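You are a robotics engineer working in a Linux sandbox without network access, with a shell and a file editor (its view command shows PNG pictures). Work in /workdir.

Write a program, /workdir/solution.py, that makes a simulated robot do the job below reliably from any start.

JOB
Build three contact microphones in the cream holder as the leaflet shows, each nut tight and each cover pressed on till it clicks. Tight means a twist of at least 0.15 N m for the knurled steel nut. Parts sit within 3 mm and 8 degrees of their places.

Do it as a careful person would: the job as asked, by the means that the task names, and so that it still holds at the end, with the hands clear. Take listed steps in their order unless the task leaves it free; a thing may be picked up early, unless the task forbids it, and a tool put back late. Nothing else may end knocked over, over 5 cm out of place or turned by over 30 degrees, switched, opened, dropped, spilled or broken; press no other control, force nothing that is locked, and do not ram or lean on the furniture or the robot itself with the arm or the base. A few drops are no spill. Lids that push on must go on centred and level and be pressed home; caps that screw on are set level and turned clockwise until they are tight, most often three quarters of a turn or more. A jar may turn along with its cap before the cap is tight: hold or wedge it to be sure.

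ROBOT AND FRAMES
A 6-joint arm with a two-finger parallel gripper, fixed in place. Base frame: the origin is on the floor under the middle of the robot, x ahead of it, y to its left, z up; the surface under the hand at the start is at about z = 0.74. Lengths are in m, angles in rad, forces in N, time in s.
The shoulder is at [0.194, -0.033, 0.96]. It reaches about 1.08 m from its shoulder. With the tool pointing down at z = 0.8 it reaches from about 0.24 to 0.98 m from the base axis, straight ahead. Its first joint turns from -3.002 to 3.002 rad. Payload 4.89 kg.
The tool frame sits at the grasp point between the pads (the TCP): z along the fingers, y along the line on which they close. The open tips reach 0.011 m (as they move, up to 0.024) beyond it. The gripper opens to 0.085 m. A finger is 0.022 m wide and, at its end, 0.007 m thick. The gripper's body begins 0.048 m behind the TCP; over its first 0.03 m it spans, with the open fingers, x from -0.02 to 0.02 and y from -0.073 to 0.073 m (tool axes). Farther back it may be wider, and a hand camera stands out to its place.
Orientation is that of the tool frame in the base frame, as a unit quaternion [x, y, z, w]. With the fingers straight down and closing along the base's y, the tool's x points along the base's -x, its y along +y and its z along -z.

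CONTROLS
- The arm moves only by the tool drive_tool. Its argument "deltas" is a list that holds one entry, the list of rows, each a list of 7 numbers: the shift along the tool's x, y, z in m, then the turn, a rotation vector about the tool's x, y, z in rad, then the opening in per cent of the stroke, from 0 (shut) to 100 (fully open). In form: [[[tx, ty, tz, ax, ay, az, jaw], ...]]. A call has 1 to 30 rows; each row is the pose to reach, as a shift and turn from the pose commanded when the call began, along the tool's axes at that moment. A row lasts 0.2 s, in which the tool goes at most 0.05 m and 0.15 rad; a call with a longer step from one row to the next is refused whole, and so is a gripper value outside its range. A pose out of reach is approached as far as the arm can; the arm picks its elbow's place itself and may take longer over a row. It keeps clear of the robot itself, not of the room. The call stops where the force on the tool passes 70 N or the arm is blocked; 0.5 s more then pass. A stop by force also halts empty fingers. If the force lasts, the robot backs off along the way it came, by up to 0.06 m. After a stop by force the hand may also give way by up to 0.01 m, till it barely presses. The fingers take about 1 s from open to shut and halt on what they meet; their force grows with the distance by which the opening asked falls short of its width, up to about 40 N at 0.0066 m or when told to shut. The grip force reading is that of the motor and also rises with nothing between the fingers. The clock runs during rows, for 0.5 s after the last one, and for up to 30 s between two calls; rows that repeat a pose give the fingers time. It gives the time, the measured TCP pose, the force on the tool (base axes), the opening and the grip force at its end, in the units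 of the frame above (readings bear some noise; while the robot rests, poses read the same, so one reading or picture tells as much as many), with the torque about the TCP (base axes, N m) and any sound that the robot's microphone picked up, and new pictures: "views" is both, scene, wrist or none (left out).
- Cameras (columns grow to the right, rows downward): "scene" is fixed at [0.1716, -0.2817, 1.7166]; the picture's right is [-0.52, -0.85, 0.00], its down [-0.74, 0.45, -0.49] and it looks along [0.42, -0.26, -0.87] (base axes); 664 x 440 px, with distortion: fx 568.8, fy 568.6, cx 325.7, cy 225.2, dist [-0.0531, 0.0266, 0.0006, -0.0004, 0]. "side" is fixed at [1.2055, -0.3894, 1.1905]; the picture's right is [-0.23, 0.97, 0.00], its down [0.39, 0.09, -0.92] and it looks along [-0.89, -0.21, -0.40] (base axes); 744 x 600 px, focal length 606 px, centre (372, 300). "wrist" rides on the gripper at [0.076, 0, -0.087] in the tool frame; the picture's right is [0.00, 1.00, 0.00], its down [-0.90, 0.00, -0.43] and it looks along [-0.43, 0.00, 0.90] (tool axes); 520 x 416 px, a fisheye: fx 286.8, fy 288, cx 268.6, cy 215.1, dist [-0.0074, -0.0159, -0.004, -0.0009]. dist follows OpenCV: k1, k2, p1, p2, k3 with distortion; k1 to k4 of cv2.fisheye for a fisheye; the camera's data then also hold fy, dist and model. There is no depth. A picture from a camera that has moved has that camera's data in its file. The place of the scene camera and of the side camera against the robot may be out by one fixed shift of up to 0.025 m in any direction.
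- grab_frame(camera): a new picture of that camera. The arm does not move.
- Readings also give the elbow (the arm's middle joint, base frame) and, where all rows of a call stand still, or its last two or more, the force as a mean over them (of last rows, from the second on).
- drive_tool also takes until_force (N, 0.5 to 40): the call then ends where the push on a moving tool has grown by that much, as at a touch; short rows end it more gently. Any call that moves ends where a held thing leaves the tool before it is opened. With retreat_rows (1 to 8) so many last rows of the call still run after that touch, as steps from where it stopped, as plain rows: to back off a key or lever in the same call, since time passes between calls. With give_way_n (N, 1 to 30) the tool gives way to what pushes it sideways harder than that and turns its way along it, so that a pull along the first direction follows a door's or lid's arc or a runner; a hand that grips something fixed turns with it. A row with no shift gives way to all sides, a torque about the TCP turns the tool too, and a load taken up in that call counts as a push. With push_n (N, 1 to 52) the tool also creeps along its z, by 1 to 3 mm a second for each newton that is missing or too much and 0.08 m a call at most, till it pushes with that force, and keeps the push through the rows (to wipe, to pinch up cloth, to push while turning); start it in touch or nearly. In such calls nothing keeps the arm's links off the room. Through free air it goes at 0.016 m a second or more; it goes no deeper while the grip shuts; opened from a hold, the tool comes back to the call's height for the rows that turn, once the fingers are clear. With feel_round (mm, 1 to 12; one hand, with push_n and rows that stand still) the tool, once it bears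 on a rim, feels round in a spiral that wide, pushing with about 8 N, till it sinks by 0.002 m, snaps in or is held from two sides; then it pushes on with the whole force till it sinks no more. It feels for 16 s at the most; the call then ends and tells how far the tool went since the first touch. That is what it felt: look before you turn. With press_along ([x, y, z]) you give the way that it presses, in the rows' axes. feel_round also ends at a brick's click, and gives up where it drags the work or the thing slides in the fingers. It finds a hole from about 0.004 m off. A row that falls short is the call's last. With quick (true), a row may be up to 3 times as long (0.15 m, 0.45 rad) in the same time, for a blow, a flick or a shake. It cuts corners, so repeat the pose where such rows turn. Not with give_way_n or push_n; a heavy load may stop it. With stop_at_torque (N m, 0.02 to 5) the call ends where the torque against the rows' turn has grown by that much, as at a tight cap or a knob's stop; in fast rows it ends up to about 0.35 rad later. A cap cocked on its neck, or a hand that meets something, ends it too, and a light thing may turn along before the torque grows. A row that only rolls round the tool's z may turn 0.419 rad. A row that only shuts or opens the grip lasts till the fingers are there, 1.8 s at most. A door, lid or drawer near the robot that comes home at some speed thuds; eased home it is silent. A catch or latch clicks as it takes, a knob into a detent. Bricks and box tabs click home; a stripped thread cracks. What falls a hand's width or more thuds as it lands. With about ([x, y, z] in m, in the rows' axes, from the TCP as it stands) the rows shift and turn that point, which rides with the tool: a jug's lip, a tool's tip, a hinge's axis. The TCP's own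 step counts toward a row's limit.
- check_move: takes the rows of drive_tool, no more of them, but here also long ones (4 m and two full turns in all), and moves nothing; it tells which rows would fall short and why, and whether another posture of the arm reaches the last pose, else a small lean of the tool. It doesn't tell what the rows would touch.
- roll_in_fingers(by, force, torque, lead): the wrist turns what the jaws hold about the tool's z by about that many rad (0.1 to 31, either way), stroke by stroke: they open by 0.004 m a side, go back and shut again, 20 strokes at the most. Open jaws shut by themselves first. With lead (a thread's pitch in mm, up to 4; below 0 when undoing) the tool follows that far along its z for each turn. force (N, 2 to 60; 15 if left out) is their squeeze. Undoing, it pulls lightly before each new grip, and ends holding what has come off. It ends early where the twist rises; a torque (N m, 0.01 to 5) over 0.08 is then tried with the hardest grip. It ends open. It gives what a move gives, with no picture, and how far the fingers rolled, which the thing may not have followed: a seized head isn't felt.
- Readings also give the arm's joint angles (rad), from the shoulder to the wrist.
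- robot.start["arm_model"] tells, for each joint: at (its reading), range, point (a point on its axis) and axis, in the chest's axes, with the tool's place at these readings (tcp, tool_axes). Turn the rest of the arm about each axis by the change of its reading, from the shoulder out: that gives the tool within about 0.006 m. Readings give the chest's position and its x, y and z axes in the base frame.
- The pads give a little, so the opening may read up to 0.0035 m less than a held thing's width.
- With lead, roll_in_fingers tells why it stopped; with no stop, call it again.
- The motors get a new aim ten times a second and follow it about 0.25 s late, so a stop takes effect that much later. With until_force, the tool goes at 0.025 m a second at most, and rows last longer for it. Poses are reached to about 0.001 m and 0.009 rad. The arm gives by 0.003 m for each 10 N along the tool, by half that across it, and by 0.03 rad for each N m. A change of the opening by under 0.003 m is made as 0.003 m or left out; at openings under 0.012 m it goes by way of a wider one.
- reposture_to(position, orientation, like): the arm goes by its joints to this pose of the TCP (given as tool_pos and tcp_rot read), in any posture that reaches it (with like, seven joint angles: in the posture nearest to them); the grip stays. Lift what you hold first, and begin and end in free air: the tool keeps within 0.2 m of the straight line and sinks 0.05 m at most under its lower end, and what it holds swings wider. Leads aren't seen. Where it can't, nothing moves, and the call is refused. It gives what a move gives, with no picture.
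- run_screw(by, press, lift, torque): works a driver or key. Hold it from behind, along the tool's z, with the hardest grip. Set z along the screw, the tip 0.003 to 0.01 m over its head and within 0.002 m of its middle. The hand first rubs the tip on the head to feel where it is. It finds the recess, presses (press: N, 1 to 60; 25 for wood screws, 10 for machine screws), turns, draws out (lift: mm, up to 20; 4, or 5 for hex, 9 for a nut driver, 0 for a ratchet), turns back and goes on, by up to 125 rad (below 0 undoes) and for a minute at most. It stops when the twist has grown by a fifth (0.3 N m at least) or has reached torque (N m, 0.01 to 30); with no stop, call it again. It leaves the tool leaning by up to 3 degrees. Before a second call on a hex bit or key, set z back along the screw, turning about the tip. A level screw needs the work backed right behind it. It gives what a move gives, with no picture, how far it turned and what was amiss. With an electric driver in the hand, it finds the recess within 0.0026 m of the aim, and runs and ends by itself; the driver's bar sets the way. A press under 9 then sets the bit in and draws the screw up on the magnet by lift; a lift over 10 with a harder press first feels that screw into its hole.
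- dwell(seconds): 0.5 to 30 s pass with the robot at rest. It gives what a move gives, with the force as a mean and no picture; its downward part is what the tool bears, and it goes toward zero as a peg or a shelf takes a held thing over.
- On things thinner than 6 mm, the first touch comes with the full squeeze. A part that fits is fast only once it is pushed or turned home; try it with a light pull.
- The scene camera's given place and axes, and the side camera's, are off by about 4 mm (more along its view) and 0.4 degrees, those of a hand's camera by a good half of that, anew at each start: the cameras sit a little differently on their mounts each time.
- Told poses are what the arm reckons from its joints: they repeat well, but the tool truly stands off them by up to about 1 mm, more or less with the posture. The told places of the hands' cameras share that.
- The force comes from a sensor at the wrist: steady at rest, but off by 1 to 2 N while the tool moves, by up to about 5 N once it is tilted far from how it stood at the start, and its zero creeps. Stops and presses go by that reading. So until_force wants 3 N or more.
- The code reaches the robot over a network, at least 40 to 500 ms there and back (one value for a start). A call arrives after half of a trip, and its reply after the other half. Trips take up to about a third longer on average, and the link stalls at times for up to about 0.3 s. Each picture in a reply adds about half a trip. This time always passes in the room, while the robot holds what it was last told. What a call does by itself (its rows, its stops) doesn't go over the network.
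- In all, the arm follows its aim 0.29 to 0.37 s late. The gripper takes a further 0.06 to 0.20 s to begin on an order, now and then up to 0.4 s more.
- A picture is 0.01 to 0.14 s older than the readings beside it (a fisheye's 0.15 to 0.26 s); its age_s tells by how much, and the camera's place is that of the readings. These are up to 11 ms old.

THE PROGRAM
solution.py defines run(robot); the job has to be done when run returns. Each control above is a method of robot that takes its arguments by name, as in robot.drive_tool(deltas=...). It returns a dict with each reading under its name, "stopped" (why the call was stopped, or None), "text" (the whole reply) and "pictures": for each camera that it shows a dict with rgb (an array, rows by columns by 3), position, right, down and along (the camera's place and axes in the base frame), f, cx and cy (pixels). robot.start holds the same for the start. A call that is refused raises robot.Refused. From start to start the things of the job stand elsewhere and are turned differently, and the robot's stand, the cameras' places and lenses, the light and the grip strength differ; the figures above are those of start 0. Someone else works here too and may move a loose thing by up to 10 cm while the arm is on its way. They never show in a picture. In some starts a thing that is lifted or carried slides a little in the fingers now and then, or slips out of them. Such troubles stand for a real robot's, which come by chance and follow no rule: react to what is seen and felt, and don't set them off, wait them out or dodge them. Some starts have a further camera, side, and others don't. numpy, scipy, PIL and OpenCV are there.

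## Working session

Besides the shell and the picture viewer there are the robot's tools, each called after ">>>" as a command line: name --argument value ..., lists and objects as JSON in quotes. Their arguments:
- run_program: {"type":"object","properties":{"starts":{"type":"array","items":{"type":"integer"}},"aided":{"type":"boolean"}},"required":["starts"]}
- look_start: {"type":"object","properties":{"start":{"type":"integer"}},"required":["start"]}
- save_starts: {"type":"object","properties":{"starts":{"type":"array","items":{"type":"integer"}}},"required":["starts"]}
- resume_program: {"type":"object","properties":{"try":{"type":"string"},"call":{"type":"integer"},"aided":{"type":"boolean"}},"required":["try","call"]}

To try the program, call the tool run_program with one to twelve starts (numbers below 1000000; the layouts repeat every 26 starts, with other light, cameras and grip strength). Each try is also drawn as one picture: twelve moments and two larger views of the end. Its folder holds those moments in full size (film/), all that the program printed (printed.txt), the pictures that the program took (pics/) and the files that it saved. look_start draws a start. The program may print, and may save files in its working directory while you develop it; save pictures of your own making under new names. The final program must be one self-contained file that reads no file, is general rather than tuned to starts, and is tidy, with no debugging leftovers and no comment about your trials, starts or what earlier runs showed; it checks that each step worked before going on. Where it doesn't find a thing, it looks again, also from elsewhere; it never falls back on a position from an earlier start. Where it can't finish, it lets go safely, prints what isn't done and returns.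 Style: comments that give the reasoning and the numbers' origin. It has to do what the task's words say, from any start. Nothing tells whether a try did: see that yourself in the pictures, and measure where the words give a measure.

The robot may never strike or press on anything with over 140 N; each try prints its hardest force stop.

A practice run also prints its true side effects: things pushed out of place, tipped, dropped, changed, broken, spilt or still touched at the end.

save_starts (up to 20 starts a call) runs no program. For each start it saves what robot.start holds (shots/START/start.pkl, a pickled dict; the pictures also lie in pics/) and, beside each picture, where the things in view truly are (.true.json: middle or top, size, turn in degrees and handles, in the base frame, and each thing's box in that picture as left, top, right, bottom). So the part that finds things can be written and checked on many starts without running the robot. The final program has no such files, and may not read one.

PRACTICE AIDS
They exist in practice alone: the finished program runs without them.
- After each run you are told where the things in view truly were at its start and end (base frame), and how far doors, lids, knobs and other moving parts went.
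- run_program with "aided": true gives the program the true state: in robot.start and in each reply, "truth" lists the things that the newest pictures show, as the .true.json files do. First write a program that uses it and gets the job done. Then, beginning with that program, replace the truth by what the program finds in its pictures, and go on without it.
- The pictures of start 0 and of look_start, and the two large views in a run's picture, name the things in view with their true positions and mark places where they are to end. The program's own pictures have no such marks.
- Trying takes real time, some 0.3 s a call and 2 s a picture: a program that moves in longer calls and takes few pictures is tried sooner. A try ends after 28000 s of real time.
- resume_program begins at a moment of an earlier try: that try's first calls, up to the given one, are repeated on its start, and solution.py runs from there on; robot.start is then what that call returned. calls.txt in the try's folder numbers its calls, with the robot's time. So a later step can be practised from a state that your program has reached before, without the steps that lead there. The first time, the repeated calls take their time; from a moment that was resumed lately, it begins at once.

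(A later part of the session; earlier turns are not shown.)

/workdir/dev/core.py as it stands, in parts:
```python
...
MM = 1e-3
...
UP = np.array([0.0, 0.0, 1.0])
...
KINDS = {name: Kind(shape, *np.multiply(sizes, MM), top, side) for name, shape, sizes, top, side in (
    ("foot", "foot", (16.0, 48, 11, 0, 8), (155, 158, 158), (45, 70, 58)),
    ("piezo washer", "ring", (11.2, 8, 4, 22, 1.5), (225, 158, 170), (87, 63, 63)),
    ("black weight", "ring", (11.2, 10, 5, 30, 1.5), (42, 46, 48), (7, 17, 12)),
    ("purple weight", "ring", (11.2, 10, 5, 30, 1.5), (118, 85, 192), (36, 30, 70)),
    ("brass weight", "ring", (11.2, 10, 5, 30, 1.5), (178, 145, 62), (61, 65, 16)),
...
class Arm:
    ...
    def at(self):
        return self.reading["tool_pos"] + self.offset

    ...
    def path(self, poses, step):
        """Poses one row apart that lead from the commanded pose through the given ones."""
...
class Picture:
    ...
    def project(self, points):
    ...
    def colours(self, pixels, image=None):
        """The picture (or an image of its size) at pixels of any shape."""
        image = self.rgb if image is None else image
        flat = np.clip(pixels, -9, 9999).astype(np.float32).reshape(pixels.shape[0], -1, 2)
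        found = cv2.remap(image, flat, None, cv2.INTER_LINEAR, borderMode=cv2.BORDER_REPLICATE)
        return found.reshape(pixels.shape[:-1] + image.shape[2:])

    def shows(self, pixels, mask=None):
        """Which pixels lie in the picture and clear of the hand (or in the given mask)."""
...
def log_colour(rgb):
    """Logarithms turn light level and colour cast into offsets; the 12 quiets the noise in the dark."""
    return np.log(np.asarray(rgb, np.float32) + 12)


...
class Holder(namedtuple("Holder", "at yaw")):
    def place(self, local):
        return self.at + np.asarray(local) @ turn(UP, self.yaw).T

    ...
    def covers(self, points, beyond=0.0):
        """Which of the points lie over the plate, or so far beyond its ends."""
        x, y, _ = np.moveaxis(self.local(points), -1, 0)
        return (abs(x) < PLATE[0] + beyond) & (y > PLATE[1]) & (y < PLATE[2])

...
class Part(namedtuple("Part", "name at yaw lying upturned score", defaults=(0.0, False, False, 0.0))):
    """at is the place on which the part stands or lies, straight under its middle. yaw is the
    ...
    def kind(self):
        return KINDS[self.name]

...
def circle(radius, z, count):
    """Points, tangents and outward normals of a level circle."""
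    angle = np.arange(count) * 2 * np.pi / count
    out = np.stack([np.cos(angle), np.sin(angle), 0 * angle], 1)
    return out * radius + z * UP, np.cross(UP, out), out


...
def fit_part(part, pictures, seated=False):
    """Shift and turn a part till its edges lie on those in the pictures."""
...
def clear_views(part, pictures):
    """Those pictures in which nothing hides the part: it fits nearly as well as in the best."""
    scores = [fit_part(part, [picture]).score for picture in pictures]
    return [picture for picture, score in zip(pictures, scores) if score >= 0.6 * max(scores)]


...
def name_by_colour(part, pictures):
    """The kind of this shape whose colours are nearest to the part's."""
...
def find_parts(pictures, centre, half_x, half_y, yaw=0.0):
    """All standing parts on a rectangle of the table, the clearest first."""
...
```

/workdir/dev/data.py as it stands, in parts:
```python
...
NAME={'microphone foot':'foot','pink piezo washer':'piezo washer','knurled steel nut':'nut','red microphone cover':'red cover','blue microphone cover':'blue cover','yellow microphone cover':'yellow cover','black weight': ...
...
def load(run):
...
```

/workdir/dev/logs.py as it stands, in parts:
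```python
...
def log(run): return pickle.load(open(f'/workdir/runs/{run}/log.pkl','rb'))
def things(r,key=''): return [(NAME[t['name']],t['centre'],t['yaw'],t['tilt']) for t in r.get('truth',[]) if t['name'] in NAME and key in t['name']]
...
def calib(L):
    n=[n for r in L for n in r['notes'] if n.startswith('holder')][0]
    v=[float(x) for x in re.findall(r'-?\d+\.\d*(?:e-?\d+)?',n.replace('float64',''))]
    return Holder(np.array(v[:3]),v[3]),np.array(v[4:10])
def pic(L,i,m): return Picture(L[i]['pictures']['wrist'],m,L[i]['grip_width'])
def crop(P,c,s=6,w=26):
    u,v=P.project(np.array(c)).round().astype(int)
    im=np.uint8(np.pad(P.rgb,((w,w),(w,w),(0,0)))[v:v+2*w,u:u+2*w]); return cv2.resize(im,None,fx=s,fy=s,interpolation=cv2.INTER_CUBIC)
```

```bash
cd /workdir; sed -n 331,670p src/70_job.py
```

```text
        """Correct grasp if the part has slid along the fingers. False if it is not seen there."""
        shift = self.seen_off(picture, [-drop * MM * UP for drop in (0, 2, 4, 6, -2, -4)])
        if shift is None:
            return False
        # One picture gives a line of sight, and the part is where that meets its plumb line.
        (at, axes), outward = picture.tool, turn(UP, self.arm.pose.yaw)[:, 0]
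        sight = at + axes @ self.grasp + self.held.kind.middle * UP + shift - picture.at
        slide = shift[2] - sight[2] * (shift @ outward) / (sight @ outward)
        # Fits scatter by 0.3 mm across the line of sight; less than that is no sign of a slide.
        if abs(slide * (sight @ outward) / sight[2]) > 0.35 * MM:
            print(" slide", round(slide * 1e3, 2)) #dbg
            self.grasp = self.grasp + axes.T @ (slide * UP)
        return True

    def release(self):
        self.arm.grip(2 * self.held.kind.radius + PLAY)
        self.arm.check_aim()
        self.held = None

    def set_aside(self, tip=0.0):
        """Put the held part down on the mat, tipped by that angle. Returns the hand's yaw."""
        part, lean = self.held, self.arm.pose.lean
        if not self.arm.presses:
            raise Slipped
        at, yaw = self.free_spot(part.name, {lean + tip, lean, 0.0})
        pose = Pose(at, yaw, lean + tip)
        pose = pose.moved(-pose.axes @ self.grasp)
        print(" aside", at.round(3), round(yaw / DEG), round(pose.lean / DEG)) #dbg
        # From this height neither part nor pads touch the mat, however the part is tipped.
        self.travel(pose.moved((np.hypot(part.kind.radius, part.kind.middle) + 8 * MM) * UP), rest=1)
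        self.arm.move(pose, step=2 * MM, until_force=4)
        self.move(self.arm.pose.moved(0.5 * MM * UP))
        self.release()
        return yaw

    def fetch_far_parts(self):
        """Parts that are only reached with a steep lean are stood nearer before the building
        begins: later the studs may be in the way of the leaning hand."""
        for _ in range(5):
            plans = [(self.plan(part)[1], part) for part in self.loose
                     if not any(self.best_pose(part, lean * DEG, True)[1] for lean in (0, -10, 10, -20, 20))]
            take, part = next((plan for plan in plans if plan[0]), (None, None))
            if not take:
                return
            print("fetch", part.name, (take.at.round(3), round(take.yaw / DEG), round(take.lean / DEG))) #dbg
            if not self.pick(part, take):
                self.survey()
                continue
            with suppress(Slipped):
                self.set_aside()
            self.recover(part.name)

    # ---- parts that have fallen

    def recover(self, name):
        """Find a part that was laid down, dropped or is missing, and stand it the right way up."""
        self.held = None
        others, widest, heading = list(self.loose), self.widest, None
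        for _ in range(14):
            self.survey()
            new = [part for part in self.loose if part.name == name and not listed(part, others)]
            part = new[0] if new else find_lying(name, self.views, self.loose, self.holder)
            print("recover", part) #dbg
            if not part:
                continue
            if part.lying:
                # The ends of a ring or a cover look alike from above.
                if heading is not None and part.kind.shape != "foot" and np.cos(part.yaw - heading) < 0:
                    part = part._replace(yaw=part.yaw + np.pi)
            elif part.kind.shape == "ring":
                picture = self.look(part.at, CARRY, self.front)
                hole = hole_radius(fit_part(part, [picture]), picture)
                print(" hole", round(hole * 1e3, 2), round(widest * 1e3, 2)) #dbg
                if hole <= widest:
                    return
                # If the other side proves wider still, the ring is turned back.
                widest = hole - WIDER
            elif not part.upturned:
                return
            try:
                heading = self.tip(part)
            except Slipped:
                self.held = heading = None
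        raise Trouble(f"a {name} could not be found or stood up again")

    def tip(self, part):
        """Give a lying or upturned part a quarter turn towards upright: take it with the hand
        leaning one way and put it down leaning the other. Where the hand cannot lean so, the
        part is only carried to a free place. Returns the bearing of its top afterwards."""
        low, high = LEANS
        if part.lying:
            # Within 15 degrees of upright, a part falls into place by itself.
            ways = [(high - 75 * DEG, 75 * DEG, [part.yaw + np.pi]), (high, -75 * DEG, [part.yaw])]
        else:
            ways = [(low, high - low, None)]
        plans = [(*self.best_pose(part, lean, True, yaws), tip) for lean, tip, yaws in ways]
        _, take, tip = min(plans, key=lambda plan: plan[0])
        if not take:
            take, tip = self.plan(part)[1], 0.0
        print("tip", part.name, part.lying, take and (take.at.round(3), round(take.yaw / DEG), round(take.lean / DEG)), round(tip / DEG)) #dbg
        if not take or not self.pick(part, take):
            return part.yaw if part.lying else None
        return self.set_aside(tip) + (part.yaw - take.yaw if part.lying else np.pi)

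    # ---- fitting a part

    def goal(self, name, pocket):
        """The part as it is to sit in the pocket."""
        stack = self.stacks[pocket]
        at = stack[0].at if stack else self.holder.pocket(pocket)
        return Part(name, at + KINDS[name].seat * UP, self.holder.yaw)

    def fit(self, name, pocket):
        """Take a part and fit it; whatever goes amiss, the part is laid down and taken afresh."""
        goal, stack = self.goal(name, pocket), self.stacks[pocket]
        for _ in range(8):
            with suppress(Slipped):
                leave = self.take(goal)
                if leave and self.put(goal, stack, leave):
                    return
                self.set_aside()
            print(" again", self.arm.width, self.arm.at) #dbg
            self.recover(name)
        raise Trouble(f"the {name} would not go into the {POCKETS[pocket]} pocket")

    def put(self, goal, stack, leave):
        """Carry the held part to its pocket, bring it home and check it. False if it is still held."""
        kind, clicks = goal.kind, self.arm.clicks
        view = self.pocket_view(goal.at, leave.yaw, leave.lean)
        for _ in range(3):
            # The same picture shows the held part and the foot, so the camera's own errors cancel.
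            picture = self.picture_from(view)
            if not self.grips(goal) or not self.see_slide(picture):
                return False
            if stack:
                foot = fit_part(stack[0], [picture], seated=True)
                print(" foot", round(foot.score, 2), ((foot.at - stack[0].at) * 1e3).round(2)) #dbg
                if foot.score > 0.4 and np.linalg.norm(foot.at - stack[0].at) < 1.5 * MM:
                    goal = goal._replace(at=foot.at + kind.seat * UP)
            height = self.lower(goal, leave)
            if height < HOME:
                break
        else:
            return False
        if goal.name == "nut" and height < -2.5 * MM:
            # The thread takes a nut only one way up. Upside down it slides on past its rest.
            self.widest -= 2 * WIDER
            return False
        self.release()
        if goal.name == "nut":
            self.screw(goal)
        elif kind.shape == "cover":
            self.press(goal, clicks)
        stack.append(self.check(goal, view))
        return True

    def lower(self, goal, leave):
        """Let the held part down till it bears. Returns how much higher than it should it then stands."""
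        kind = goal.kind
        # Heights over its seat: where the part meets the rim or the stud, and where it comes to rest.
        entry = RIM_TOP - PLATE_TOP if kind.shape == "foot" else STUD_TOP - kind.seat
        rest = NUT_REST - kind.seat if goal.name == "nut" else COVER_REST if kind.shape == "cover" else 0.0
        seat = leave._replace(at=goal.middle - leave.axes @ self.grasp)

        def height():
            return (self.arm.at + self.arm.axes @ self.grasp - goal.middle)[2] - rest

        # 7 mm of room, in case the part slides in the fingers on the way.
        self.travel(seat.moved((entry + 7 * MM) * UP), rest=2)
        zero = self.arm.force
        self.arm.move(seat.moved((rest - 4 * MM) * UP), step=2 * MM, until_force=4)
        print(" lower", bool(self.arm.reading["stopped"]), round(height() * 1e3, 2), self.arm.reading["force"], self.arm.width) #dbg
        # 10 N take a part down a chamfer, and do not yet push it up through the pads.
        self.push(zero, 10, lambda: height() < HOME)
        if not self.grips(goal):
            raise Slipped
        return height()

    def push(self, zero, most, done):
        """Push down by steps, till done() or till the force has grown from zero by most."""
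        aim = start = self.arm.pose
        for _ in range(24):
            force = self.arm.force - zero
            if done() or force[2] > most:
                break
            # The arm gives 0.3 mm a newton along the tool, so a step adds 8 N at most. It gives
            # half as much across: yielding by that lets a chamfer lead the part.
            aim = aim.moved(force * (0.15 * MM, 0.15 * MM, 0) - 2.5 * MM * UP)
            if self.arm.move(aim, step=1.5 * MM, rest=2):
                break
            print(" push", (self.arm.force - zero).round(1), ((self.arm.at - start.at) * 1e3).round(1), self.arm.clicks) #dbg
        # Take the load off, or the fingers would spring down as they open.
        if aim is not start:
            self.arm.move(aim.moved((self.arm.at - aim.at) * UP), step=3 * MM, rest=1)

    def check(self, goal, view):
        """The part as it is seen in its pocket, if need be from further sides."""
        for swing in (0, 50, -50, 100, -100):
            picture = self.look(goal.at, CARRY, view.yaw + swing * DEG) if swing else self.picture_from(view)
            seen = fit_part(goal, [picture], seated=True)
            print(" check", round(seen.score, 2), ((seen.at - goal.at) * 1e3).round(2), round(wrap(seen.yaw - goal.yaw, 60 * DEG) / DEG, 1)) #dbg
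            if seen.score > 0.45 and np.linalg.norm(seen.at - goal.at) < 2 * MM:
                return seen
        raise Trouble(f"the {goal.name} is not seen in its pocket")

    def press(self, goal, clicks):
        """Push a cover home with the shut fingers, harder by steps, till one more click is heard.
        Held by its sides it would slide through the pads at some 20 N."""
        top = goal.at + (goal.kind.height + COVER_REST) * UP
        poses = []
        for lean in (0, -5, 5, -10, 10, -15, 15, -20, 20, -25, 25):
            for swing in (0, 30, -30, 60, -60, 90, -90):
                # Leaning fingers press with one corner, and that goes on the middle.
                pose = Pose(top, self.front + swing * DEG, lean * DEG)
                poses.append(pose.moved(-pose.axes @ (np.sign(lean) * PAD, 0, fingertip(0))))
        pose = next((pose for pose in poses if self.reach.allows(self.raised(pose))), None)
        if not pose:
            raise Trouble(f"the top of the {goal.name} is out of reach")
        self.rise(0)
        self.move(self.arm.pose, rest=4)
        self.travel(pose.moved(3 * MM * UP), rest=2)
        # The job says that such fits take 45 N at most. 6 mm down, the fingers have missed the cover.
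        lowest = pose.at[2] - 6 * MM
        self.push(self.arm.force, 55, lambda: self.arm.clicks > clicks or self.arm.at[2] < lowest)
        self.move(pose.moved(5 * MM * UP), step=4 * MM, rest=1)
        if self.arm.clicks == clicks:
            raise Trouble(f"the {goal.name} did not click")

    def stroke(self, goal):
        """The lean, and the first and last yaw, of the longest clockwise turn round a stud."""
        others, points = self.around(goal), hand_points(2 * goal.kind.radius + PLAY)
        best = 0.0, None
        for lean in np.array([0, 4, 8, 12, 16, 20]) * DEG:
            poses = [self.reach.unwound(grasp_pose(goal, yaw, lean)) for yaw in np.arange(0, 360, 5) * DEG]
            yaws = []
            for pose in sorted(poses, key=lambda pose: -pose.yaw):
                clear = (self.reach.allows(pose) and self.reach.allows(self.raised(pose), Reach.PASSING_BEND)
                         and clearance(pose.at + points @ pose.axes.T, others) > 3 * MM)
                yaws = yaws + [pose.yaw] if clear else []
                # An upright hand is the better one unless the lean gains much.
                if yaws and (worth := (yaws[0] - yaws[-1]) * (1 - lean / (40 * DEG))) > best[0]:
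                    best = worth, (lean, yaws[0], yaws[-1])
        if best[0] < 20 * DEG:
            raise Trouble("there is no room to turn a nut")
        return best[1]

    def screw(self, goal):
        """Run the nut down its stud, stroke by stroke, and tighten it."""
        width = 2 * goal.kind.radius
        lean, first, last = self.stroke(goal)
        print(" stroke", round(lean / DEG), round(first / DEG), round(last / DEG)) #dbg

        def pose(yaw, sunk=0.0):
            # The pads are tall enough to take the nut anywhere on its way from this one height.
            return grasp_pose(goal, yaw, lean).moved((1 * MM - sunk) * UP)

        def arc(start, end, lead=0.0):
            """Poses round the stud, one row apart, that sink by lead in a turn."""
            yaws = np.linspace(start, end, int(abs(end - start) / (0.13 if lean else 0.39)) + 2)[1:]
            return [pose(yaw, lead * (start - yaw) / (2 * np.pi)) for yaw in yaws]

        def regrip(yaw, opening):
            self.arm.grip(width + 9 * MM)
            self.move(pose(self.arm.pose.yaw), step=3 * MM, rest=1)
            self.move(*arc(self.arm.pose.yaw, yaw))
            self.arm.grip(opening)

        def tighten(start):
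            """Twist on in small steps with the full grip, reading the torque at rest. True if tight."""
            regrip(start, 0)
            zero = self.arm.twist
            for yaw in np.arange(start, max(last, start - 90 * DEG), -2.5 * DEG)[1:]:
                self.arm.move(pose(yaw), rest=2)
                twist = self.arm.twist - zero
                # A nut that still turns freely after 25 degrees has not seated yet.
                if twist > AIMED_TWIST or (start - yaw > 25 * DEG and twist < 0.08):
                    break
            # The truest zero is the reading in the same pose, with the fingers open.
            loaded = self.arm.twist
            self.arm.grip(width + PLAY)
            self.arm.check_aim()
            print(" twist", np.round([twist, loaded - self.arm.twist], 2), round((start - yaw) / DEG)) #dbg
            return loaded - self.arm.twist > TIGHT

        # Only the stroke itself is known to be clear and in reach, so the hand enters it from above.
        if abs(self.arm.pose.lean - lean) > DEG or not last <= self.arm.pose.yaw <= first:
            self.travel(pose(first).moved(20 * MM * UP), rest=1)
        turns = 0.0
        for _ in range(120):
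            # A light grip, which slips round the knurl before it can harm the thread.
            regrip(first, width - 1.7 * MM)
            # The torque's zero wanders by 0.1 N m as a leaning hand swings round, so it is only
            # watched that closely in a stroke in which the nut may seat.
            near = turns + (first - last) / (2 * np.pi) > NUT_TURNS - 0.5
            stopped = self.arm.move(*arc(first, last, THREAD), stop_at_torque=0.1 if near else 0.3)
            turns += (first - self.arm.pose.yaw) / (2 * np.pi)
            print(" turn", round(turns, 2), self.arm.width, self.arm.reading["grasp_force"], self.arm.reading["force"], self.arm.reading["wrist_torque"], stopped and stopped[:50]) #dbg
            if (near and stopped) or turns > NUT_TURNS + 0.5:
                if tighten(min(first, max(self.arm.pose.yaw, last + 90 * DEG))):
                    return
            if turns > NUT_TURNS + 3:
                break
        raise Trouble("a nut did not come tight")

    def stand_clear(self):
        """Lay down what is held, and take the open hand up and away from the holder."""
        if self.held:
            with suppress(Trouble):
                self.set_aside()
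        self.held = None
        # The fingers let go before they rise, or they might draw a stack out of its pocket.
        self.arm.grip(self.arm.width + 9 * MM)
        self.rise(STROKE)
        self.look(self.holder.place((0, 0.15, 0)), 0.2, self.front)


def run(robot):
    job = Job(robot)
    try:
        job.prepare()
        job.fetch_far_parts()
        for step in STEPS:
            for pocket, name in enumerate(step):
                job.fit(name, pocket)
        print("All three microphones are built.")
    except (Trouble, robot.Refused) as trouble:
        left = [f"{name} ({POCKETS[pocket]} pocket)" for k, step in enumerate(STEPS)
                for pocket, name in enumerate(step) if k >= len(job.stacks[pocket])]
        print(f"Stopped: {trouble}. Not fitted: {', '.join(left)}.")
    try:
        if job.holder:
            job.stand_clear()
    except (Trouble, robot.Refused) as trouble:
        print(f"The hand could not be taken clear: {trouble}.")
```

```bash
cd /workdir; cat dev/logs.py; cat dev/harness.py; cat py; ls runs/020_start81 runs/020_start59; ls runs/020_start59/pics | head -5; grep -n "parts\|plan" runs/020_start59/trace.txt | head -20 | cut -c1-200
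```

```text
from data import *
def log(run): return pickle.load(open(f'/workdir/runs/{run}/log.pkl','rb'))
def things(r,key=''): return [(NAME[t['name']],t['centre'],t['yaw'],t['tilt']) for t in r.get('truth',[]) if t['name'] in NAME and key in t['name']]
import re
def calib(L):
    n=[n for r in L for n in r['notes'] if n.startswith('holder')][0]
    v=[float(x) for x in re.findall(r'-?\d+\.\d*(?:e-?\d+)?',n.replace('float64',''))]
    return Holder(np.array(v[:3]),v[3]),np.array(v[4:10])
def pic(L,i,m): return Picture(L[i]['pictures']['wrist'],m,L[i]['grip_width'])
def crop(P,c,s=6,w=26):
    u,v=P.project(np.array(c)).round().astype(int)
    im=np.uint8(np.pad(P.rgb,((w,w),(w,w),(0,0)))[v:v+2*w,u:u+2*w]); return cv2.resize(im,None,fx=s,fy=s,interpolation=cv2.INTER_CUBIC)


import pickle, traceback, builtins
_run = run
class _Spy:
    def __init__(s, robot):
        s._r = robot; s.start = robot.start; s.Refused = robot.Refused; s.log = [dict(robot.start, call='start', notes=[])]
    def __getattr__(s, name):
        f = getattr(s._r, name)
        def g(**kw):
            r = f(**kw)
            s.log.append(dict(r, call=name, kw=kw, notes=[]))
            odd = [l for l in r['text'].split('\n') if l.startswith('heard') and 'snap' not in l]
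            if odd: print('SOUND', odd)
            return r
        return g
def run(robot):
    np.set_printoptions(precision=4, suppress=True, linewidth=200)
    spy = _Spy(robot); out = open('trace.txt', 'w')
    def say(*a):
        line = ' '.join(map(str, a)); spy.log[-1]['notes'].append(line)
        out.write(f"{len(spy.log)-1} {spy.log[-1]['clock']} {line}\n"); out.flush()
    globals()['print'] = say
    try:
        _run(spy)
    except Exception:
        say('CRASH', traceback.format_exc())
    builtins.print([n[-150:] for n in sum((r['notes'] for r in spy.log), [])[-1:]])
    pickle.dump(spy.log, open('log.pkl', 'wb'))
#!/bin/sh
cd /workdir; cat src/*.py > dev/core.py; PYTHONPATH=/workdir/dev:$PYTHONPATH exec python3 "$@"
runs/020_start59:
calls.txt
film
film.png
log.pkl
pics
printed.txt
solution.py
trace.txt

runs/020_start81:
calls.txt
film
film.png
log.pkl
pics
printed.txt
solution.py
trace.txt
000_scene.json
000_scene.png
000_side.json
000_side.png
000_wrist.json
2:15 52.1 parts 15 []
3:15 52.1 plan foot 3.3 (array([ 0.583, -0.716,  0.772]), 35, 0) 90
10:24 78.2 plan foot 7.4 (array([ 0.697, -0.583,  0.773]), 138, 5) 90
18:33 100.5 plan foot 7.8 (array([ 0.693, -0.739,  0.774]), 130, 20) 90
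25:42 122.0 plan piezo washer 2.4 (array([ 0.579, -0.641,  0.766]), 90, 0) 90
33:51 145.9 plan piezo washer 5.0 (array([ 0.601, -0.583,  0.766]), 150, 0) 420
41:60 172.1 plan piezo washer 6.1 (array([ 0.31 , -0.594,  0.767]), 405, 10) 105
49:69 196.3 plan black weight inf None None
50:76 215.3 parts 9 []
53:83 238.1 parts 9 []
56:90 260.7 parts 9 []
59:97 284.2 parts 9 []
62:104 306.2 parts 9 []
65:111 328.8 parts 9 []
68:118 351.7 parts 9 []
71:125 374.9 parts 9 []
74:132 399.1 parts 10 [('nut', [0.259, -0.94], 0.69)]
77:139 421.8 parts 9 []
80:146 445.0 parts 9 []
83:153 468.0 parts 9 []
```

```bash
cd /workdir; cat > dev/diag.py <<'E'
from logs import *
import sys
for run in sys.argv[1:]:
    L=log(run); H,m=calib(L)
    # surveys
    idx=[i for i,r in enumerate(L) if any(n.startswith('parts') for n in r['notes'])]
    for i in idx[:8]:
        ws=[k for k in range(1,i+1) if 'wrist' in L[k].get('pictures',{})]
        ws=ws[:6] if i==idx[0] else ws[-6:]
        P=[pic(L,k,m) for k in ws]
        tr={}
        for k in ws:
            for t in things(L[k]): tr[(t[0],tuple(np.round(t[1][:2],2)))]=t
        found=find_parts(P,H.place((0,.11,0)),.36,.28,H.yaw)
        out=[]
        for t in tr.values():
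            if H.covers(np.array(t[1])): continue
            near=[p for p in found if np.hypot(*(p.at-t[1])[:2])<.005]
            if not near or near[0].name!=t[0]: out.append((t[0],np.round(t[1],3).tolist(),near and (near[0].name,round(float(near[0].score),2))))
        print(run,i,ws,out)
E
./py dev/diag.py 020_start59 020_start81
```

```text
020_start59 15 [2, 3, 4, 5, 6, 7] [('black weight', [0.69, -0.528, 0.745], ('nut', 0.84))]
020_start59 76 [71, 72, 73, 74, 75, 76] []
020_start59 83 [78, 79, 80, 81, 82, 83] []
020_start59 90 [85, 86, 87, 88, 89, 90] []
020_start59 97 [92, 93, 94, 95, 96, 97] []
020_start59 104 [99, 100, 101, 102, 103, 104] []
020_start59 111 [106, 107, 108, 109, 110, 111] []
020_start59 118 [113, 114, 115, 116, 117, 118] []
020_start81 15 [2, 3, 4, 5, 6, 7] []
020_start81 27 [22, 23, 24, 25, 26, 27] []
020_start81 43 [38, 39, 40, 41, 42, 43] []
020_start81 101 [96, 97, 98, 99, 100, 101] [('black weight', [0.468, -0.631, 0.745], ('nut', 0.69))]
020_start81 125 [120, 121, 122, 123, 124, 125] [('black weight', [0.468, -0.631, 0.745], ('nut', 0.77))]
020_start81 132 [127, 128, 129, 130, 131, 132] [('black weight', [0.468, -0.631, 0.745], ('nut', 0.75))]
020_start81 139 [134, 135, 136, 137, 138, 139] [('black weight', [0.468, -0.631, 0.745], ('nut', 0.72))]
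020_start81 146 [141, 142, 143, 144, 145, 146] []
```

```bash
cd /workdir; cat > dev/diag2.py <<'E'
from logs import *
rows=[]
for run,ws,c in (('020_start59',[2,3,4,5,6,7],[0.69,-0.528,0.745]),('020_start81',[96,97,98,99,100,101],[0.468,-0.631,0.745]),('020_start81',[120,121,122,123,124,125],[0.468,-0.631,0.745])):
    L=log(run); H,m=calib(L)
    row=[]
    for k in ws:
        P=pic(L,k,m)
        if P.shows(P.project(np.array(c))): row.append(crop(P,c,s=4))
        else: row.append(np.zeros((208,208,3),np.uint8))
    rows.append(np.hstack(row))
cv2.imwrite('tmp/d.png',np.vstack(rows)[...,::-1])
E
./py dev/diag2.py
```

```text
(no output)
```

View /workdir/tmp/d.png

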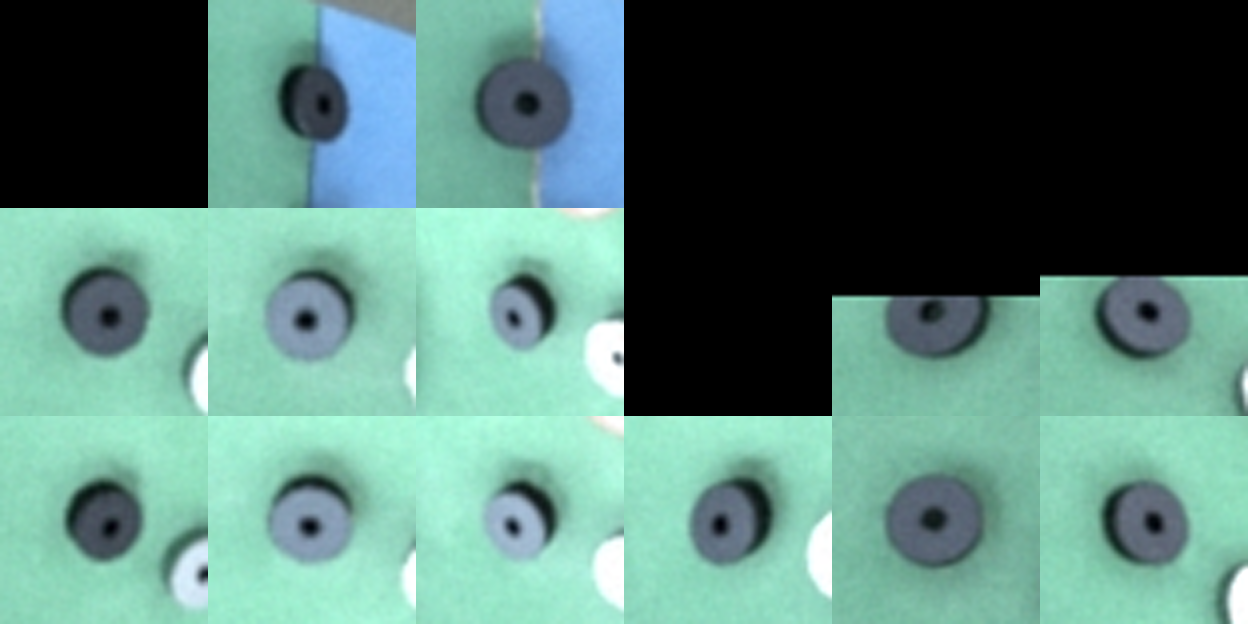

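```bash
cd /workdir; ls runs | wc -l; ls runs | cut -d_ -f1 | uniq -c | tr '\n' ' '; cat dev/data.py | head -40; cat > dev/gather.py <<'E'
from logs import *
import glob,os,sys
from multiprocessing import Pool
def one(run):
    try:
        L=log(run); H,m=calib(L)
    except Exception as e: return []
    idx=[i for i,r in enumerate(L) if any(n.startswith('parts') for n in r['notes'])]
    out=[]
    for i in idx[:5]:
        ws=[k for k in range(1,i+1) if 'wrist' in L[k].get('pictures',{})]
        if i==idx[0]:
            ws=ws[-10:-4]
        else: ws=ws[-6:]
        if len(ws)<6: continue
        P=[pic(L,k,m) for k in ws]
        tr={}
        for k in ws:
            for t in L[k].get('truth',[]):
                if t['name'] in NAME: tr[t['name']]=(NAME[t['name']],t['centre'],t['yaw'],t['tilt'])
        for t in tr.values():
            c=np.array(t[1]); kind=KINDS[t[0]]
            if kind.shape=='foot' or H.covers(c) or (10<t[3]<170): continue
            part=Part(t[0],np.r_[c[:2],H.at[2]],upturned=kind.shape=='cover' and t[3]>170)
            views=[p for p in P if p.shows(p.project(part.at+kind.height*UP))]
            if not views: continue
            part=fit_part(part,views)
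            if part.score<.5 or np.hypot(*(part.at-c)[:2])>.003: continue
            views=clear_views(part,views)
            face=circle(7*MM,kind.height,16)[0]; rim,_,o=circle(kind.radius,kind.height/2,32)
            V=[]
            for p in views:
                eye=p.at-part.at
                top=np.median(p.colours(p.project(part.at+face)),0)
                tall=((eye-rim)*o).sum(1)/(eye@eye)*kind.height*p.lens['f']>3
                sides=p.colours(p.project(part.at+rim))[tall]
                mat=np.median(p.rgb[p.own_mat],0) if p.own_mat.any() else np.full(3,np.nan)
                px=p.project(part.at+circle(kind.radius+12*MM,0,32)[0]); ok=p.shows(px,p.own_mat)
                loc=np.median(p.colours(px)[ok],0) if ok.sum()>3 else np.full(3,np.nan)
                V.append(dict(top=top,sides=sides,mat=mat,loc=loc,eye=eye))
            alt={n:float(fit_part(part._replace(name=n),views).score) for n in ('piezo washer','brass weight','nut')} if kind.shape=='ring' else {}
            out.append(dict(run=run,i=i,name=t[0],V=V,alt=alt,old=name_by_colour(part,views)))
    return out
if __name__=='__main__':
    runs=sorted(os.path.basename(os.path.dirname(f)) for f in glob.glob('/workdir/runs/*/log.pkl'))
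    seen={}
    for r in runs: seen[r.split('start')[1]]=r
    with Pool(2) as p: D=sum(p.map(one,list(seen.values()),1),[])
    pickle.dump(D,open('/workdir/tmp/colours.pkl','wb')); print(len(seen),len(D))
E
time OMP_NUM_THREADS=1 ./py dev/gather.py
```

```text
95
      1 003       1 004       1 005       1 006       1 007       1 008       2 009      12 010       2 011      12 012       5 013       3 014       2 015       3 016      12 017      12 018      12 019      12 020 import sys,glob,pickle,os
sys.path.insert(0,'/workdir/dev')
from geo import save,grid
import importlib, core
from core import *
np.set_printoptions(precision=4,suppress=True,linewidth=200)
NAME={'microphone foot':'foot','pink piezo washer':'piezo washer','knurled steel nut':'nut','red microphone cover':'red cover','blue microphone cover':'blue cover','yellow microphone cover':'yellow cover','black weight':'black weight','purple weight':'purple weight','brass weight':'brass weight'}
def runs(): return sorted(glob.glob('/workdir/runs/009_*')+glob.glob('/workdir/runs/010_*')+[],key=lambda s:int(s.split('start')[1]))
def load(run):
    L=pickle.load(open(run+'/log.pkl','rb'))
    T={}
    for r in L:
        for t in r.get('truth',[]):
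            if t['name'] in NAME: T[t['name'],tuple(t['centre'])]=(NAME[t['name']],np.array(t['centre']),t['yaw'])
    c=run+'/cal.pkl'
    if not os.path.exists(c):
        P=[Picture(r['pictures']['wrist'],opening=r['grip_width']) for r in L if r['tag'].startswith(('survey','cal'))]
        _,h=spot_holder(P[4],P[4].at*(1,1,0)+(0,-.09,TABLE_Z),0.2)
        floor=[r for r in L if r['tag']=='touch'][0]['tool_pos'][2]-fingertip(0)
        h,m,s=calibrate(P[3:],h,np.zeros(6),floor)
        pickle.dump((tuple(h),m),open(c,'wb'))
    h,m=pickle.load(open(c,'rb'))
    pics=[(r['tag'],Picture(r['pictures']['wrist'],m,r['grip_width'])) for r in L[1:] if 'wrist' in (r.get('pictures') or {})]
    return Holder(*h),pics,list(T.values()),L[0]
48 807
real	0m24.899s
user	0m44.691s
sys	0m3.122s
```

```bash
cd /workdir; cat > dev/col2.py <<'E'
from data import *
D=pickle.load(open('/workdir/tmp/colours.pkl','rb'))
print('wrong old',[(d['run'],d['i'],d['name'],d['old']) for d in D if d['old']!=d['name']])
mats={}
for d in D:
    mats.setdefault(d['run'],[]).extend(v['mat'] for v in d['V'])
for r,v in mats.items(): print(r,np.nanmedian(v,0).round(),end='; ')
print()
for name in KINDS:
    E=[d for d in D if d['name']==name]
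    if not E: continue
    print(name,len(E),'views',np.bincount([len(d['V']) for d in E]))
    top=np.array([min((v['top'] for v in d['V']),key=np.sum) for d in E])
    rel=np.array([min((log_colour(v['top'])-log_colour(v['mat']) for v in d['V']),key=np.sum) for d in E])
    print('  top abs',np.percentile(top.mean(1),[0,5,50,95,100]).round(),' rel lum',np.percentile(rel.mean(1),[0,5,50,95,100]).round(2))
    print('  rel r-g',np.percentile(rel[:,0]-rel[:,1],[0,5,50,95,100]).round(2),' b-g',np.percentile(rel[:,2]-rel[:,1],[0,5,50,95,100]).round(2))
    S=[np.concatenate([log_colour(v['sides'])-log_colour(v['mat']) for v in d['V']]) for d in E]
    S=np.array([np.median(s,0) for s in S if len(s)])
    print('  side n',len(S),'lum',np.percentile(S.mean(1),[0,5,50,95,100]).round(2),'r-g',np.percentile(S[:,0]-S[:,1],[0,5,50,95,100]).round(2),' b-g',np.percentile(S[:,2]-S[:,1],[0,5,50,95,100]).round(2))
    if E[0]['alt']:
        a=np.array([d['alt']['nut']-d['alt']['brass weight'] for d in E]); print('  nut-weight score',np.percentile(a,[0,5,50,95,100]).round(2))
E
./py dev/col2.py
```

```text
wrong old [('020_start107', 30, 'black weight', 'nut'), ('020_start107', 37, 'black weight', 'nut'), ('020_start107', 44, 'black weight', 'nut'), ('020_start81', 101, 'black weight', 'nut'), ('020_start81', 125, 'black weight', 'nut')]
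014_start0 [ 95. 133. 112.]; 018_start10 [135. 200. 182.]; 017_start3 [100. 152. 126.]; 017_start1 [ 90. 131. 104.]; 018_start11 [ 90. 149. 131.]; 018_start12 [100. 143. 113.]; 018_start13 [119. 166. 134.]; 017_start2 [ 89. 128. 103.]; 017_start4 [101. 147. 116.]; 017_start5 [109. 176. 160.]; 018_start6 [109. 167. 142.]; 018_start7 [ 95. 137. 105.]; 017_start8 [109. 165. 145.]; 018_start9 [109. 161. 130.]; 017_start14 [100. 144. 117.]; 017_start15 [106. 158. 129.]; 014_start16 [ 82. 123. 104.]; 018_start17 [ 82. 125. 104.]; 017_start18 [100. 150. 119.]; 017_start19 [ 90. 139. 115.]; 017_start20 [ 99. 149. 128.]; 018_start21 [ 83. 129. 110.]; 018_start22 [105. 163. 134.]; 018_start23 [ 95. 134. 110.]; 018_start29 [129. 180. 160.]; 019_start24 [121. 182. 155.]; 019_start25 [ 82. 118.  93.]; 019_start26 [102. 159. 133.]; 019_start31 [ 87. 133. 112.]; 019_start33 [100. 158. 141.]; 019_start36 [ 96. 140. 115.]; 019_start40 [106. 164. 139.]; 019_start42 [ 90. 136. 114.]; 019_start44 [115. 173. 143.]; 019_start45 [109. 162. 138.]; 019_start46 [ 87. 139. 116.]; 020_start55 [123. 188. 168.]; 020_start107 [125. 185. 164.]; 020_start27 [ 94. 150. 132.]; 020_start28 [111. 170. 141.]; 020_start30 [110. 167. 139.]; 020_start34 [110. 175. 153.]; 020_start41 [100. 143. 114.]; 020_start59 [ 83. 131. 112.]; 020_start62 [143. 202. 166.]; 020_start68 [ 89. 134. 113.]; 020_start81 [155. 231. 202.]; 020_start88 [101. 153. 129.]; 
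piezo washer 88 views [ 0  0  1 24 12 16 35]
  top abs [130. 142. 181. 231. 255.]  rel lum [0.1  0.16 0.34 0.44 0.56]
  rel r-g [0.34 0.45 0.67 0.75 0.78]  b-g [0.06 0.17 0.24 0.27 0.29]
  side n 88 lum [-0.99 -0.84 -0.57 -0.31 -0.26] r-g [0.5  0.55 0.64 0.74 0.81]  b-g [0.03 0.1  0.16 0.21 0.22]
  nut-weight score [-0.27 -0.11  0.01  0.12  0.15]
black weight 97 views [ 0  0  9 28  7 25 28]
  top abs [20. 26. 45. 67. 95.]  rel lum [-1.41 -1.17 -0.87 -0.54 -0.47]
  rel r-g [0.18 0.23 0.28 0.34 0.35]  b-g [0.1  0.15 0.21 0.28 0.29]
  side n 97 lum [-2.02 -1.88 -1.64 -1.34 -1.15] r-g [-0.24 -0.18 -0.08  0.03  0.15]  b-g [-0.07 -0.02  0.03  0.11  0.15]
  nut-weight score [-0.24 -0.2  -0.09  0.04  0.09]
purple weight 98 views [ 0  0  5 29  9 27 28]
  top abs [ 86.  94. 137. 192. 216.]  rel lum [-0.35 -0.24  0.02  0.18  0.26]
  rel r-g [0.48 0.57 0.66 0.76 0.79]  b-g [0.23 0.55 0.91 1.04 1.07]
  side n 98 lum [-1.14 -1.05 -0.85 -0.57 -0.44] r-g [0.26 0.35 0.46 0.54 0.58]  b-g [0.6  0.68 0.8  0.91 0.94]
  nut-weight score [-0.5  -0.47 -0.29 -0.19 -0.14]
brass weight 101 views [ 0  0  3 17 17 27 37]
  top abs [ 73.  85. 123. 180. 228.]  rel lum [-0.51 -0.39 -0.08  0.17  0.62]
  rel r-g [0.32 0.47 0.53 0.62 0.65]  b-g [-0.71 -0.66 -0.59 -0.48 -0.02]
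  side n 101 lum [-1.13 -1.06 -0.88 -0.67 -0.63] r-g [0.17 0.2  0.27 0.33 0.34]  b-g [-1.06 -0.94 -0.79 -0.57 -0.47]
  nut-weight score [-0.38 -0.34 -0.21 -0.08 -0.03]
nut 102 views [ 0  0  7 20 10 18 47]
  top abs [108. 115. 164. 241. 254.]  rel lum [-0.14 -0.05  0.23  0.63  0.69]
  rel r-g [0.29 0.3  0.32 0.37 0.39]  b-g [0.06 0.11 0.18 0.21 0.22]
  side n 102 lum [-0.85 -0.77 -0.62 -0.43 -0.24] r-g [-0.11 -0.07  0.01  0.1   0.15]  b-g [-0.06 -0.02  0.03  0.07  0.11]
  nut-weight score [0.15 0.23 0.32 0.41 0.5 ]
blue cover 107 views [ 0  0  8 27 14 37 21]
  top abs [ 80. 104. 141. 188. 197.]  rel lum [-0.32 -0.14  0.    0.11  0.17]
  rel r-g [-0.24 -0.22 -0.12  0.02  0.08]  b-g [0.2  0.31 0.71 0.8  0.84]
  side n 107 lum [-0.79 -0.72 -0.52 -0.37 -0.19] r-g [-0.34 -0.32 -0.27 -0.23 -0.18]  b-g [0.52 0.54 0.67 0.73 0.77]
yellow cover 107 views [ 0  0  7 54  7 18 21]
  top abs [133. 142. 188. 236. 254.]  rel lum [-0.12  0.04  0.27  0.42  0.49]
  rel r-g [0.32 0.34 0.4  0.52 0.53]  b-g [-1.37 -1.27 -0.6   0.01  0.1 ]
  side n 107 lum [-0.56 -0.44 -0.32 -0.18 -0.06] r-g [0.4  0.41 0.46 0.5  0.52]  b-g [-1.37 -1.29 -1.14 -0.93 -0.85]
red cover 107 views [ 0  0 17 27 10 34 19]
  top abs [ 83.  87. 123. 170. 195.]  rel lum [-0.45 -0.33 -0.16  0.01  0.06]
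  rel r-g [0.72 1.   1.35 1.47 1.53]  b-g [0.05 0.06 0.1  0.13 0.16]
  side n 107 lum [-0.84 -0.78 -0.62 -0.49 -0.45] r-g [0.96 1.05 1.23 1.36 1.38]  b-g [-0.08 -0.06 -0.03  0.01  0.04]
```

```bash
cd /workdir; cat > dev/col3.py <<'E'
from data import *
D=pickle.load(open('/workdir/tmp/colours.pkl','rb'))
MAT=np.array([100,150,125])
def feat(d):
    tops=[log_colour(v['top'])-log_colour(v['mat'])+log_colour(MAT) for v in d['V']]
    s=np.concatenate([log_colour(v['sides'])-log_colour(v['mat'])+log_colour(MAT) for v in d['V']])
    return min(tops,key=np.sum),(np.median(s,0) if len(s) else None)
T={}
for name in KINDS:
    E=[feat(d) for d in D if d['name']==name]
    if E:
        T[name]=np.median([e[0] for e in E],0),np.median([e[1] for e in E],0)
        print(name,(np.exp(T[name][0])-12).round(),(np.exp(T[name][1])-12).round(),KINDS[name].top,KINDS[name].side)
for single in (False,True):
  for f in (.7,.5,.3,0):
    for w in (1,3):
        def gap(a,b): s=a-b; return np.sum((s-f*s.mean())**2)
        M=[]
        for d0 in D:
          for d in ([dict(d0,V=[v]) for v in d0['V']] if single else [d0]):
            t,s=feat(d)
            g={n:gap(t,T[n][0])+(w*gap(s,T[n][1]) if s is not None else 0) for n in T if KINDS[n].shape==KINDS[d['name']].shape}
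            own=g.pop(d['name']); n=min(g,key=g.get)
            M.append((np.sqrt(own)/(np.sqrt(own)+np.sqrt(g[n])),d['name'],n))
        M.sort(reverse=True)
        print(single,f,w,'wrong',sum(m[0]>.5 for m in M),'/',len(M),[(round(float(m[0]),2),m[1][:5],m[2][:5]) for m in M[:4]])
E
./py dev/col3.py
```

```text
piezo washer [211. 159. 170.] [80. 58. 58.] (225, 158, 170) (87, 63, 63)
black weight [40. 45. 48.] [ 8. 20. 16.] (42, 46, 48) (7, 17, 12)
purple weight [120.  85. 191.] [38. 33. 73.] (118, 85, 192) (36, 30, 70)
brass weight [167. 141.  60.] [61. 69. 19.] (178, 145, 62) (61, 65, 16)
nut [152. 160. 161.] [48. 73. 63.] (155, 158, 158) (45, 70, 58)
blue cover [ 72. 126. 208.] [ 32.  72. 128.] (78, 124, 220) (34, 74, 130)
yellow cover [223. 214.  94.] [151. 138.  29.] (235, 213, 75) (150, 134, 27)
red cover [209.  74.  68.] [124.  47.  36.] (212, 75, 70) (133, 47, 36)
False 0.7 1 wrong 0 / 807 [(0.49, 'purpl', 'nut'), (0.47, 'brass', 'piezo'), (0.45, 'purpl', 'nut'), (0.44, 'purpl', 'nut')]
False 0.7 3 wrong 0 / 807 [(0.37, 'black', 'nut'), (0.37, 'purpl', 'nut'), (0.36, 'purpl', 'nut'), (0.35, 'purpl', 'nut')]
False 0.5 1 wrong 1 / 807 [(0.5, 'brass', 'piezo'), (0.49, 'purpl', 'nut'), (0.48, 'purpl', 'nut'), (0.46, 'purpl', 'nut')]
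False 0.5 3 wrong 0 / 807 [(0.41, 'purpl', 'nut'), (0.41, 'purpl', 'nut'), (0.41, 'purpl', 'nut'), (0.4, 'piezo', 'nut')]
False 0.3 1 wrong 1 / 807 [(0.54, 'brass', 'piezo'), (0.5, 'purpl', 'nut'), (0.49, 'purpl', 'nut'), (0.49, 'purpl', 'nut')]
False 0.3 3 wrong 0 / 807 [(0.47, 'purpl', 'nut'), (0.46, 'purpl', 'nut'), (0.45, 'purpl', 'nut'), (0.44, 'piezo', 'nut')]
False 0 1 wrong 9 / 807 [(0.57, 'brass', 'piezo'), (0.53, 'purpl', 'nut'), (0.53, 'purpl', 'nut'), (0.51, 'piezo', 'nut')]
False 0 3 wrong 3 / 807 [(0.54, 'purpl', 'nut'), (0.52, 'purpl', 'nut'), (0.51, 'purpl', 'nut'), (0.49, 'purpl', 'nut')]
True 0.7 1 wrong 135 / 3562 [(0.79, 'purpl', 'nut'), (0.77, 'purpl', 'nut'), (0.77, 'brass', 'nut'), (0.74, 'brass', 'nut')]
True 0.7 3 wrong 109 / 3562 [(0.79, 'purpl', 'nut'), (0.77, 'purpl', 'nut'), (0.77, 'brass', 'nut'), (0.74, 'brass', 'nut')]
True 0.5 1 wrong 228 / 3562 [(0.75, 'piezo', 'nut'), (0.75, 'black', 'nut'), (0.75, 'purpl', 'nut'), (0.74, 'piezo', 'nut')]
True 0.5 3 wrong 194 / 3562 [(0.75, 'piezo', 'nut'), (0.75, 'black', 'nut'), (0.75, 'purpl', 'nut'), (0.74, 'piezo', 'nut')]
True 0.3 1 wrong 310 / 3562 [(0.77, 'black', 'nut'), (0.76, 'piezo', 'nut'), (0.76, 'black', 'nut'), (0.76, 'brass', 'piezo')]
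True 0.3 3 wrong 273 / 3562 [(0.76, 'piezo', 'nut'), (0.76, 'black', 'nut'), (0.76, 'black', 'nut'), (0.76, 'brass', 'piezo')]
True 0 1 wrong 444 / 3562 [(0.8, 'black', 'nut'), (0.78, 'piezo', 'nut'), (0.78, 'brass', 'piezo'), (0.77, 'piezo', 'nut')]
True 0 3 wrong 357 / 3562 [(0.8, 'black', 'nut'), (0.78, 'piezo', 'nut'), (0.78, 'brass', 'piezo'), (0.77, 'piezo', 'nut')]
```

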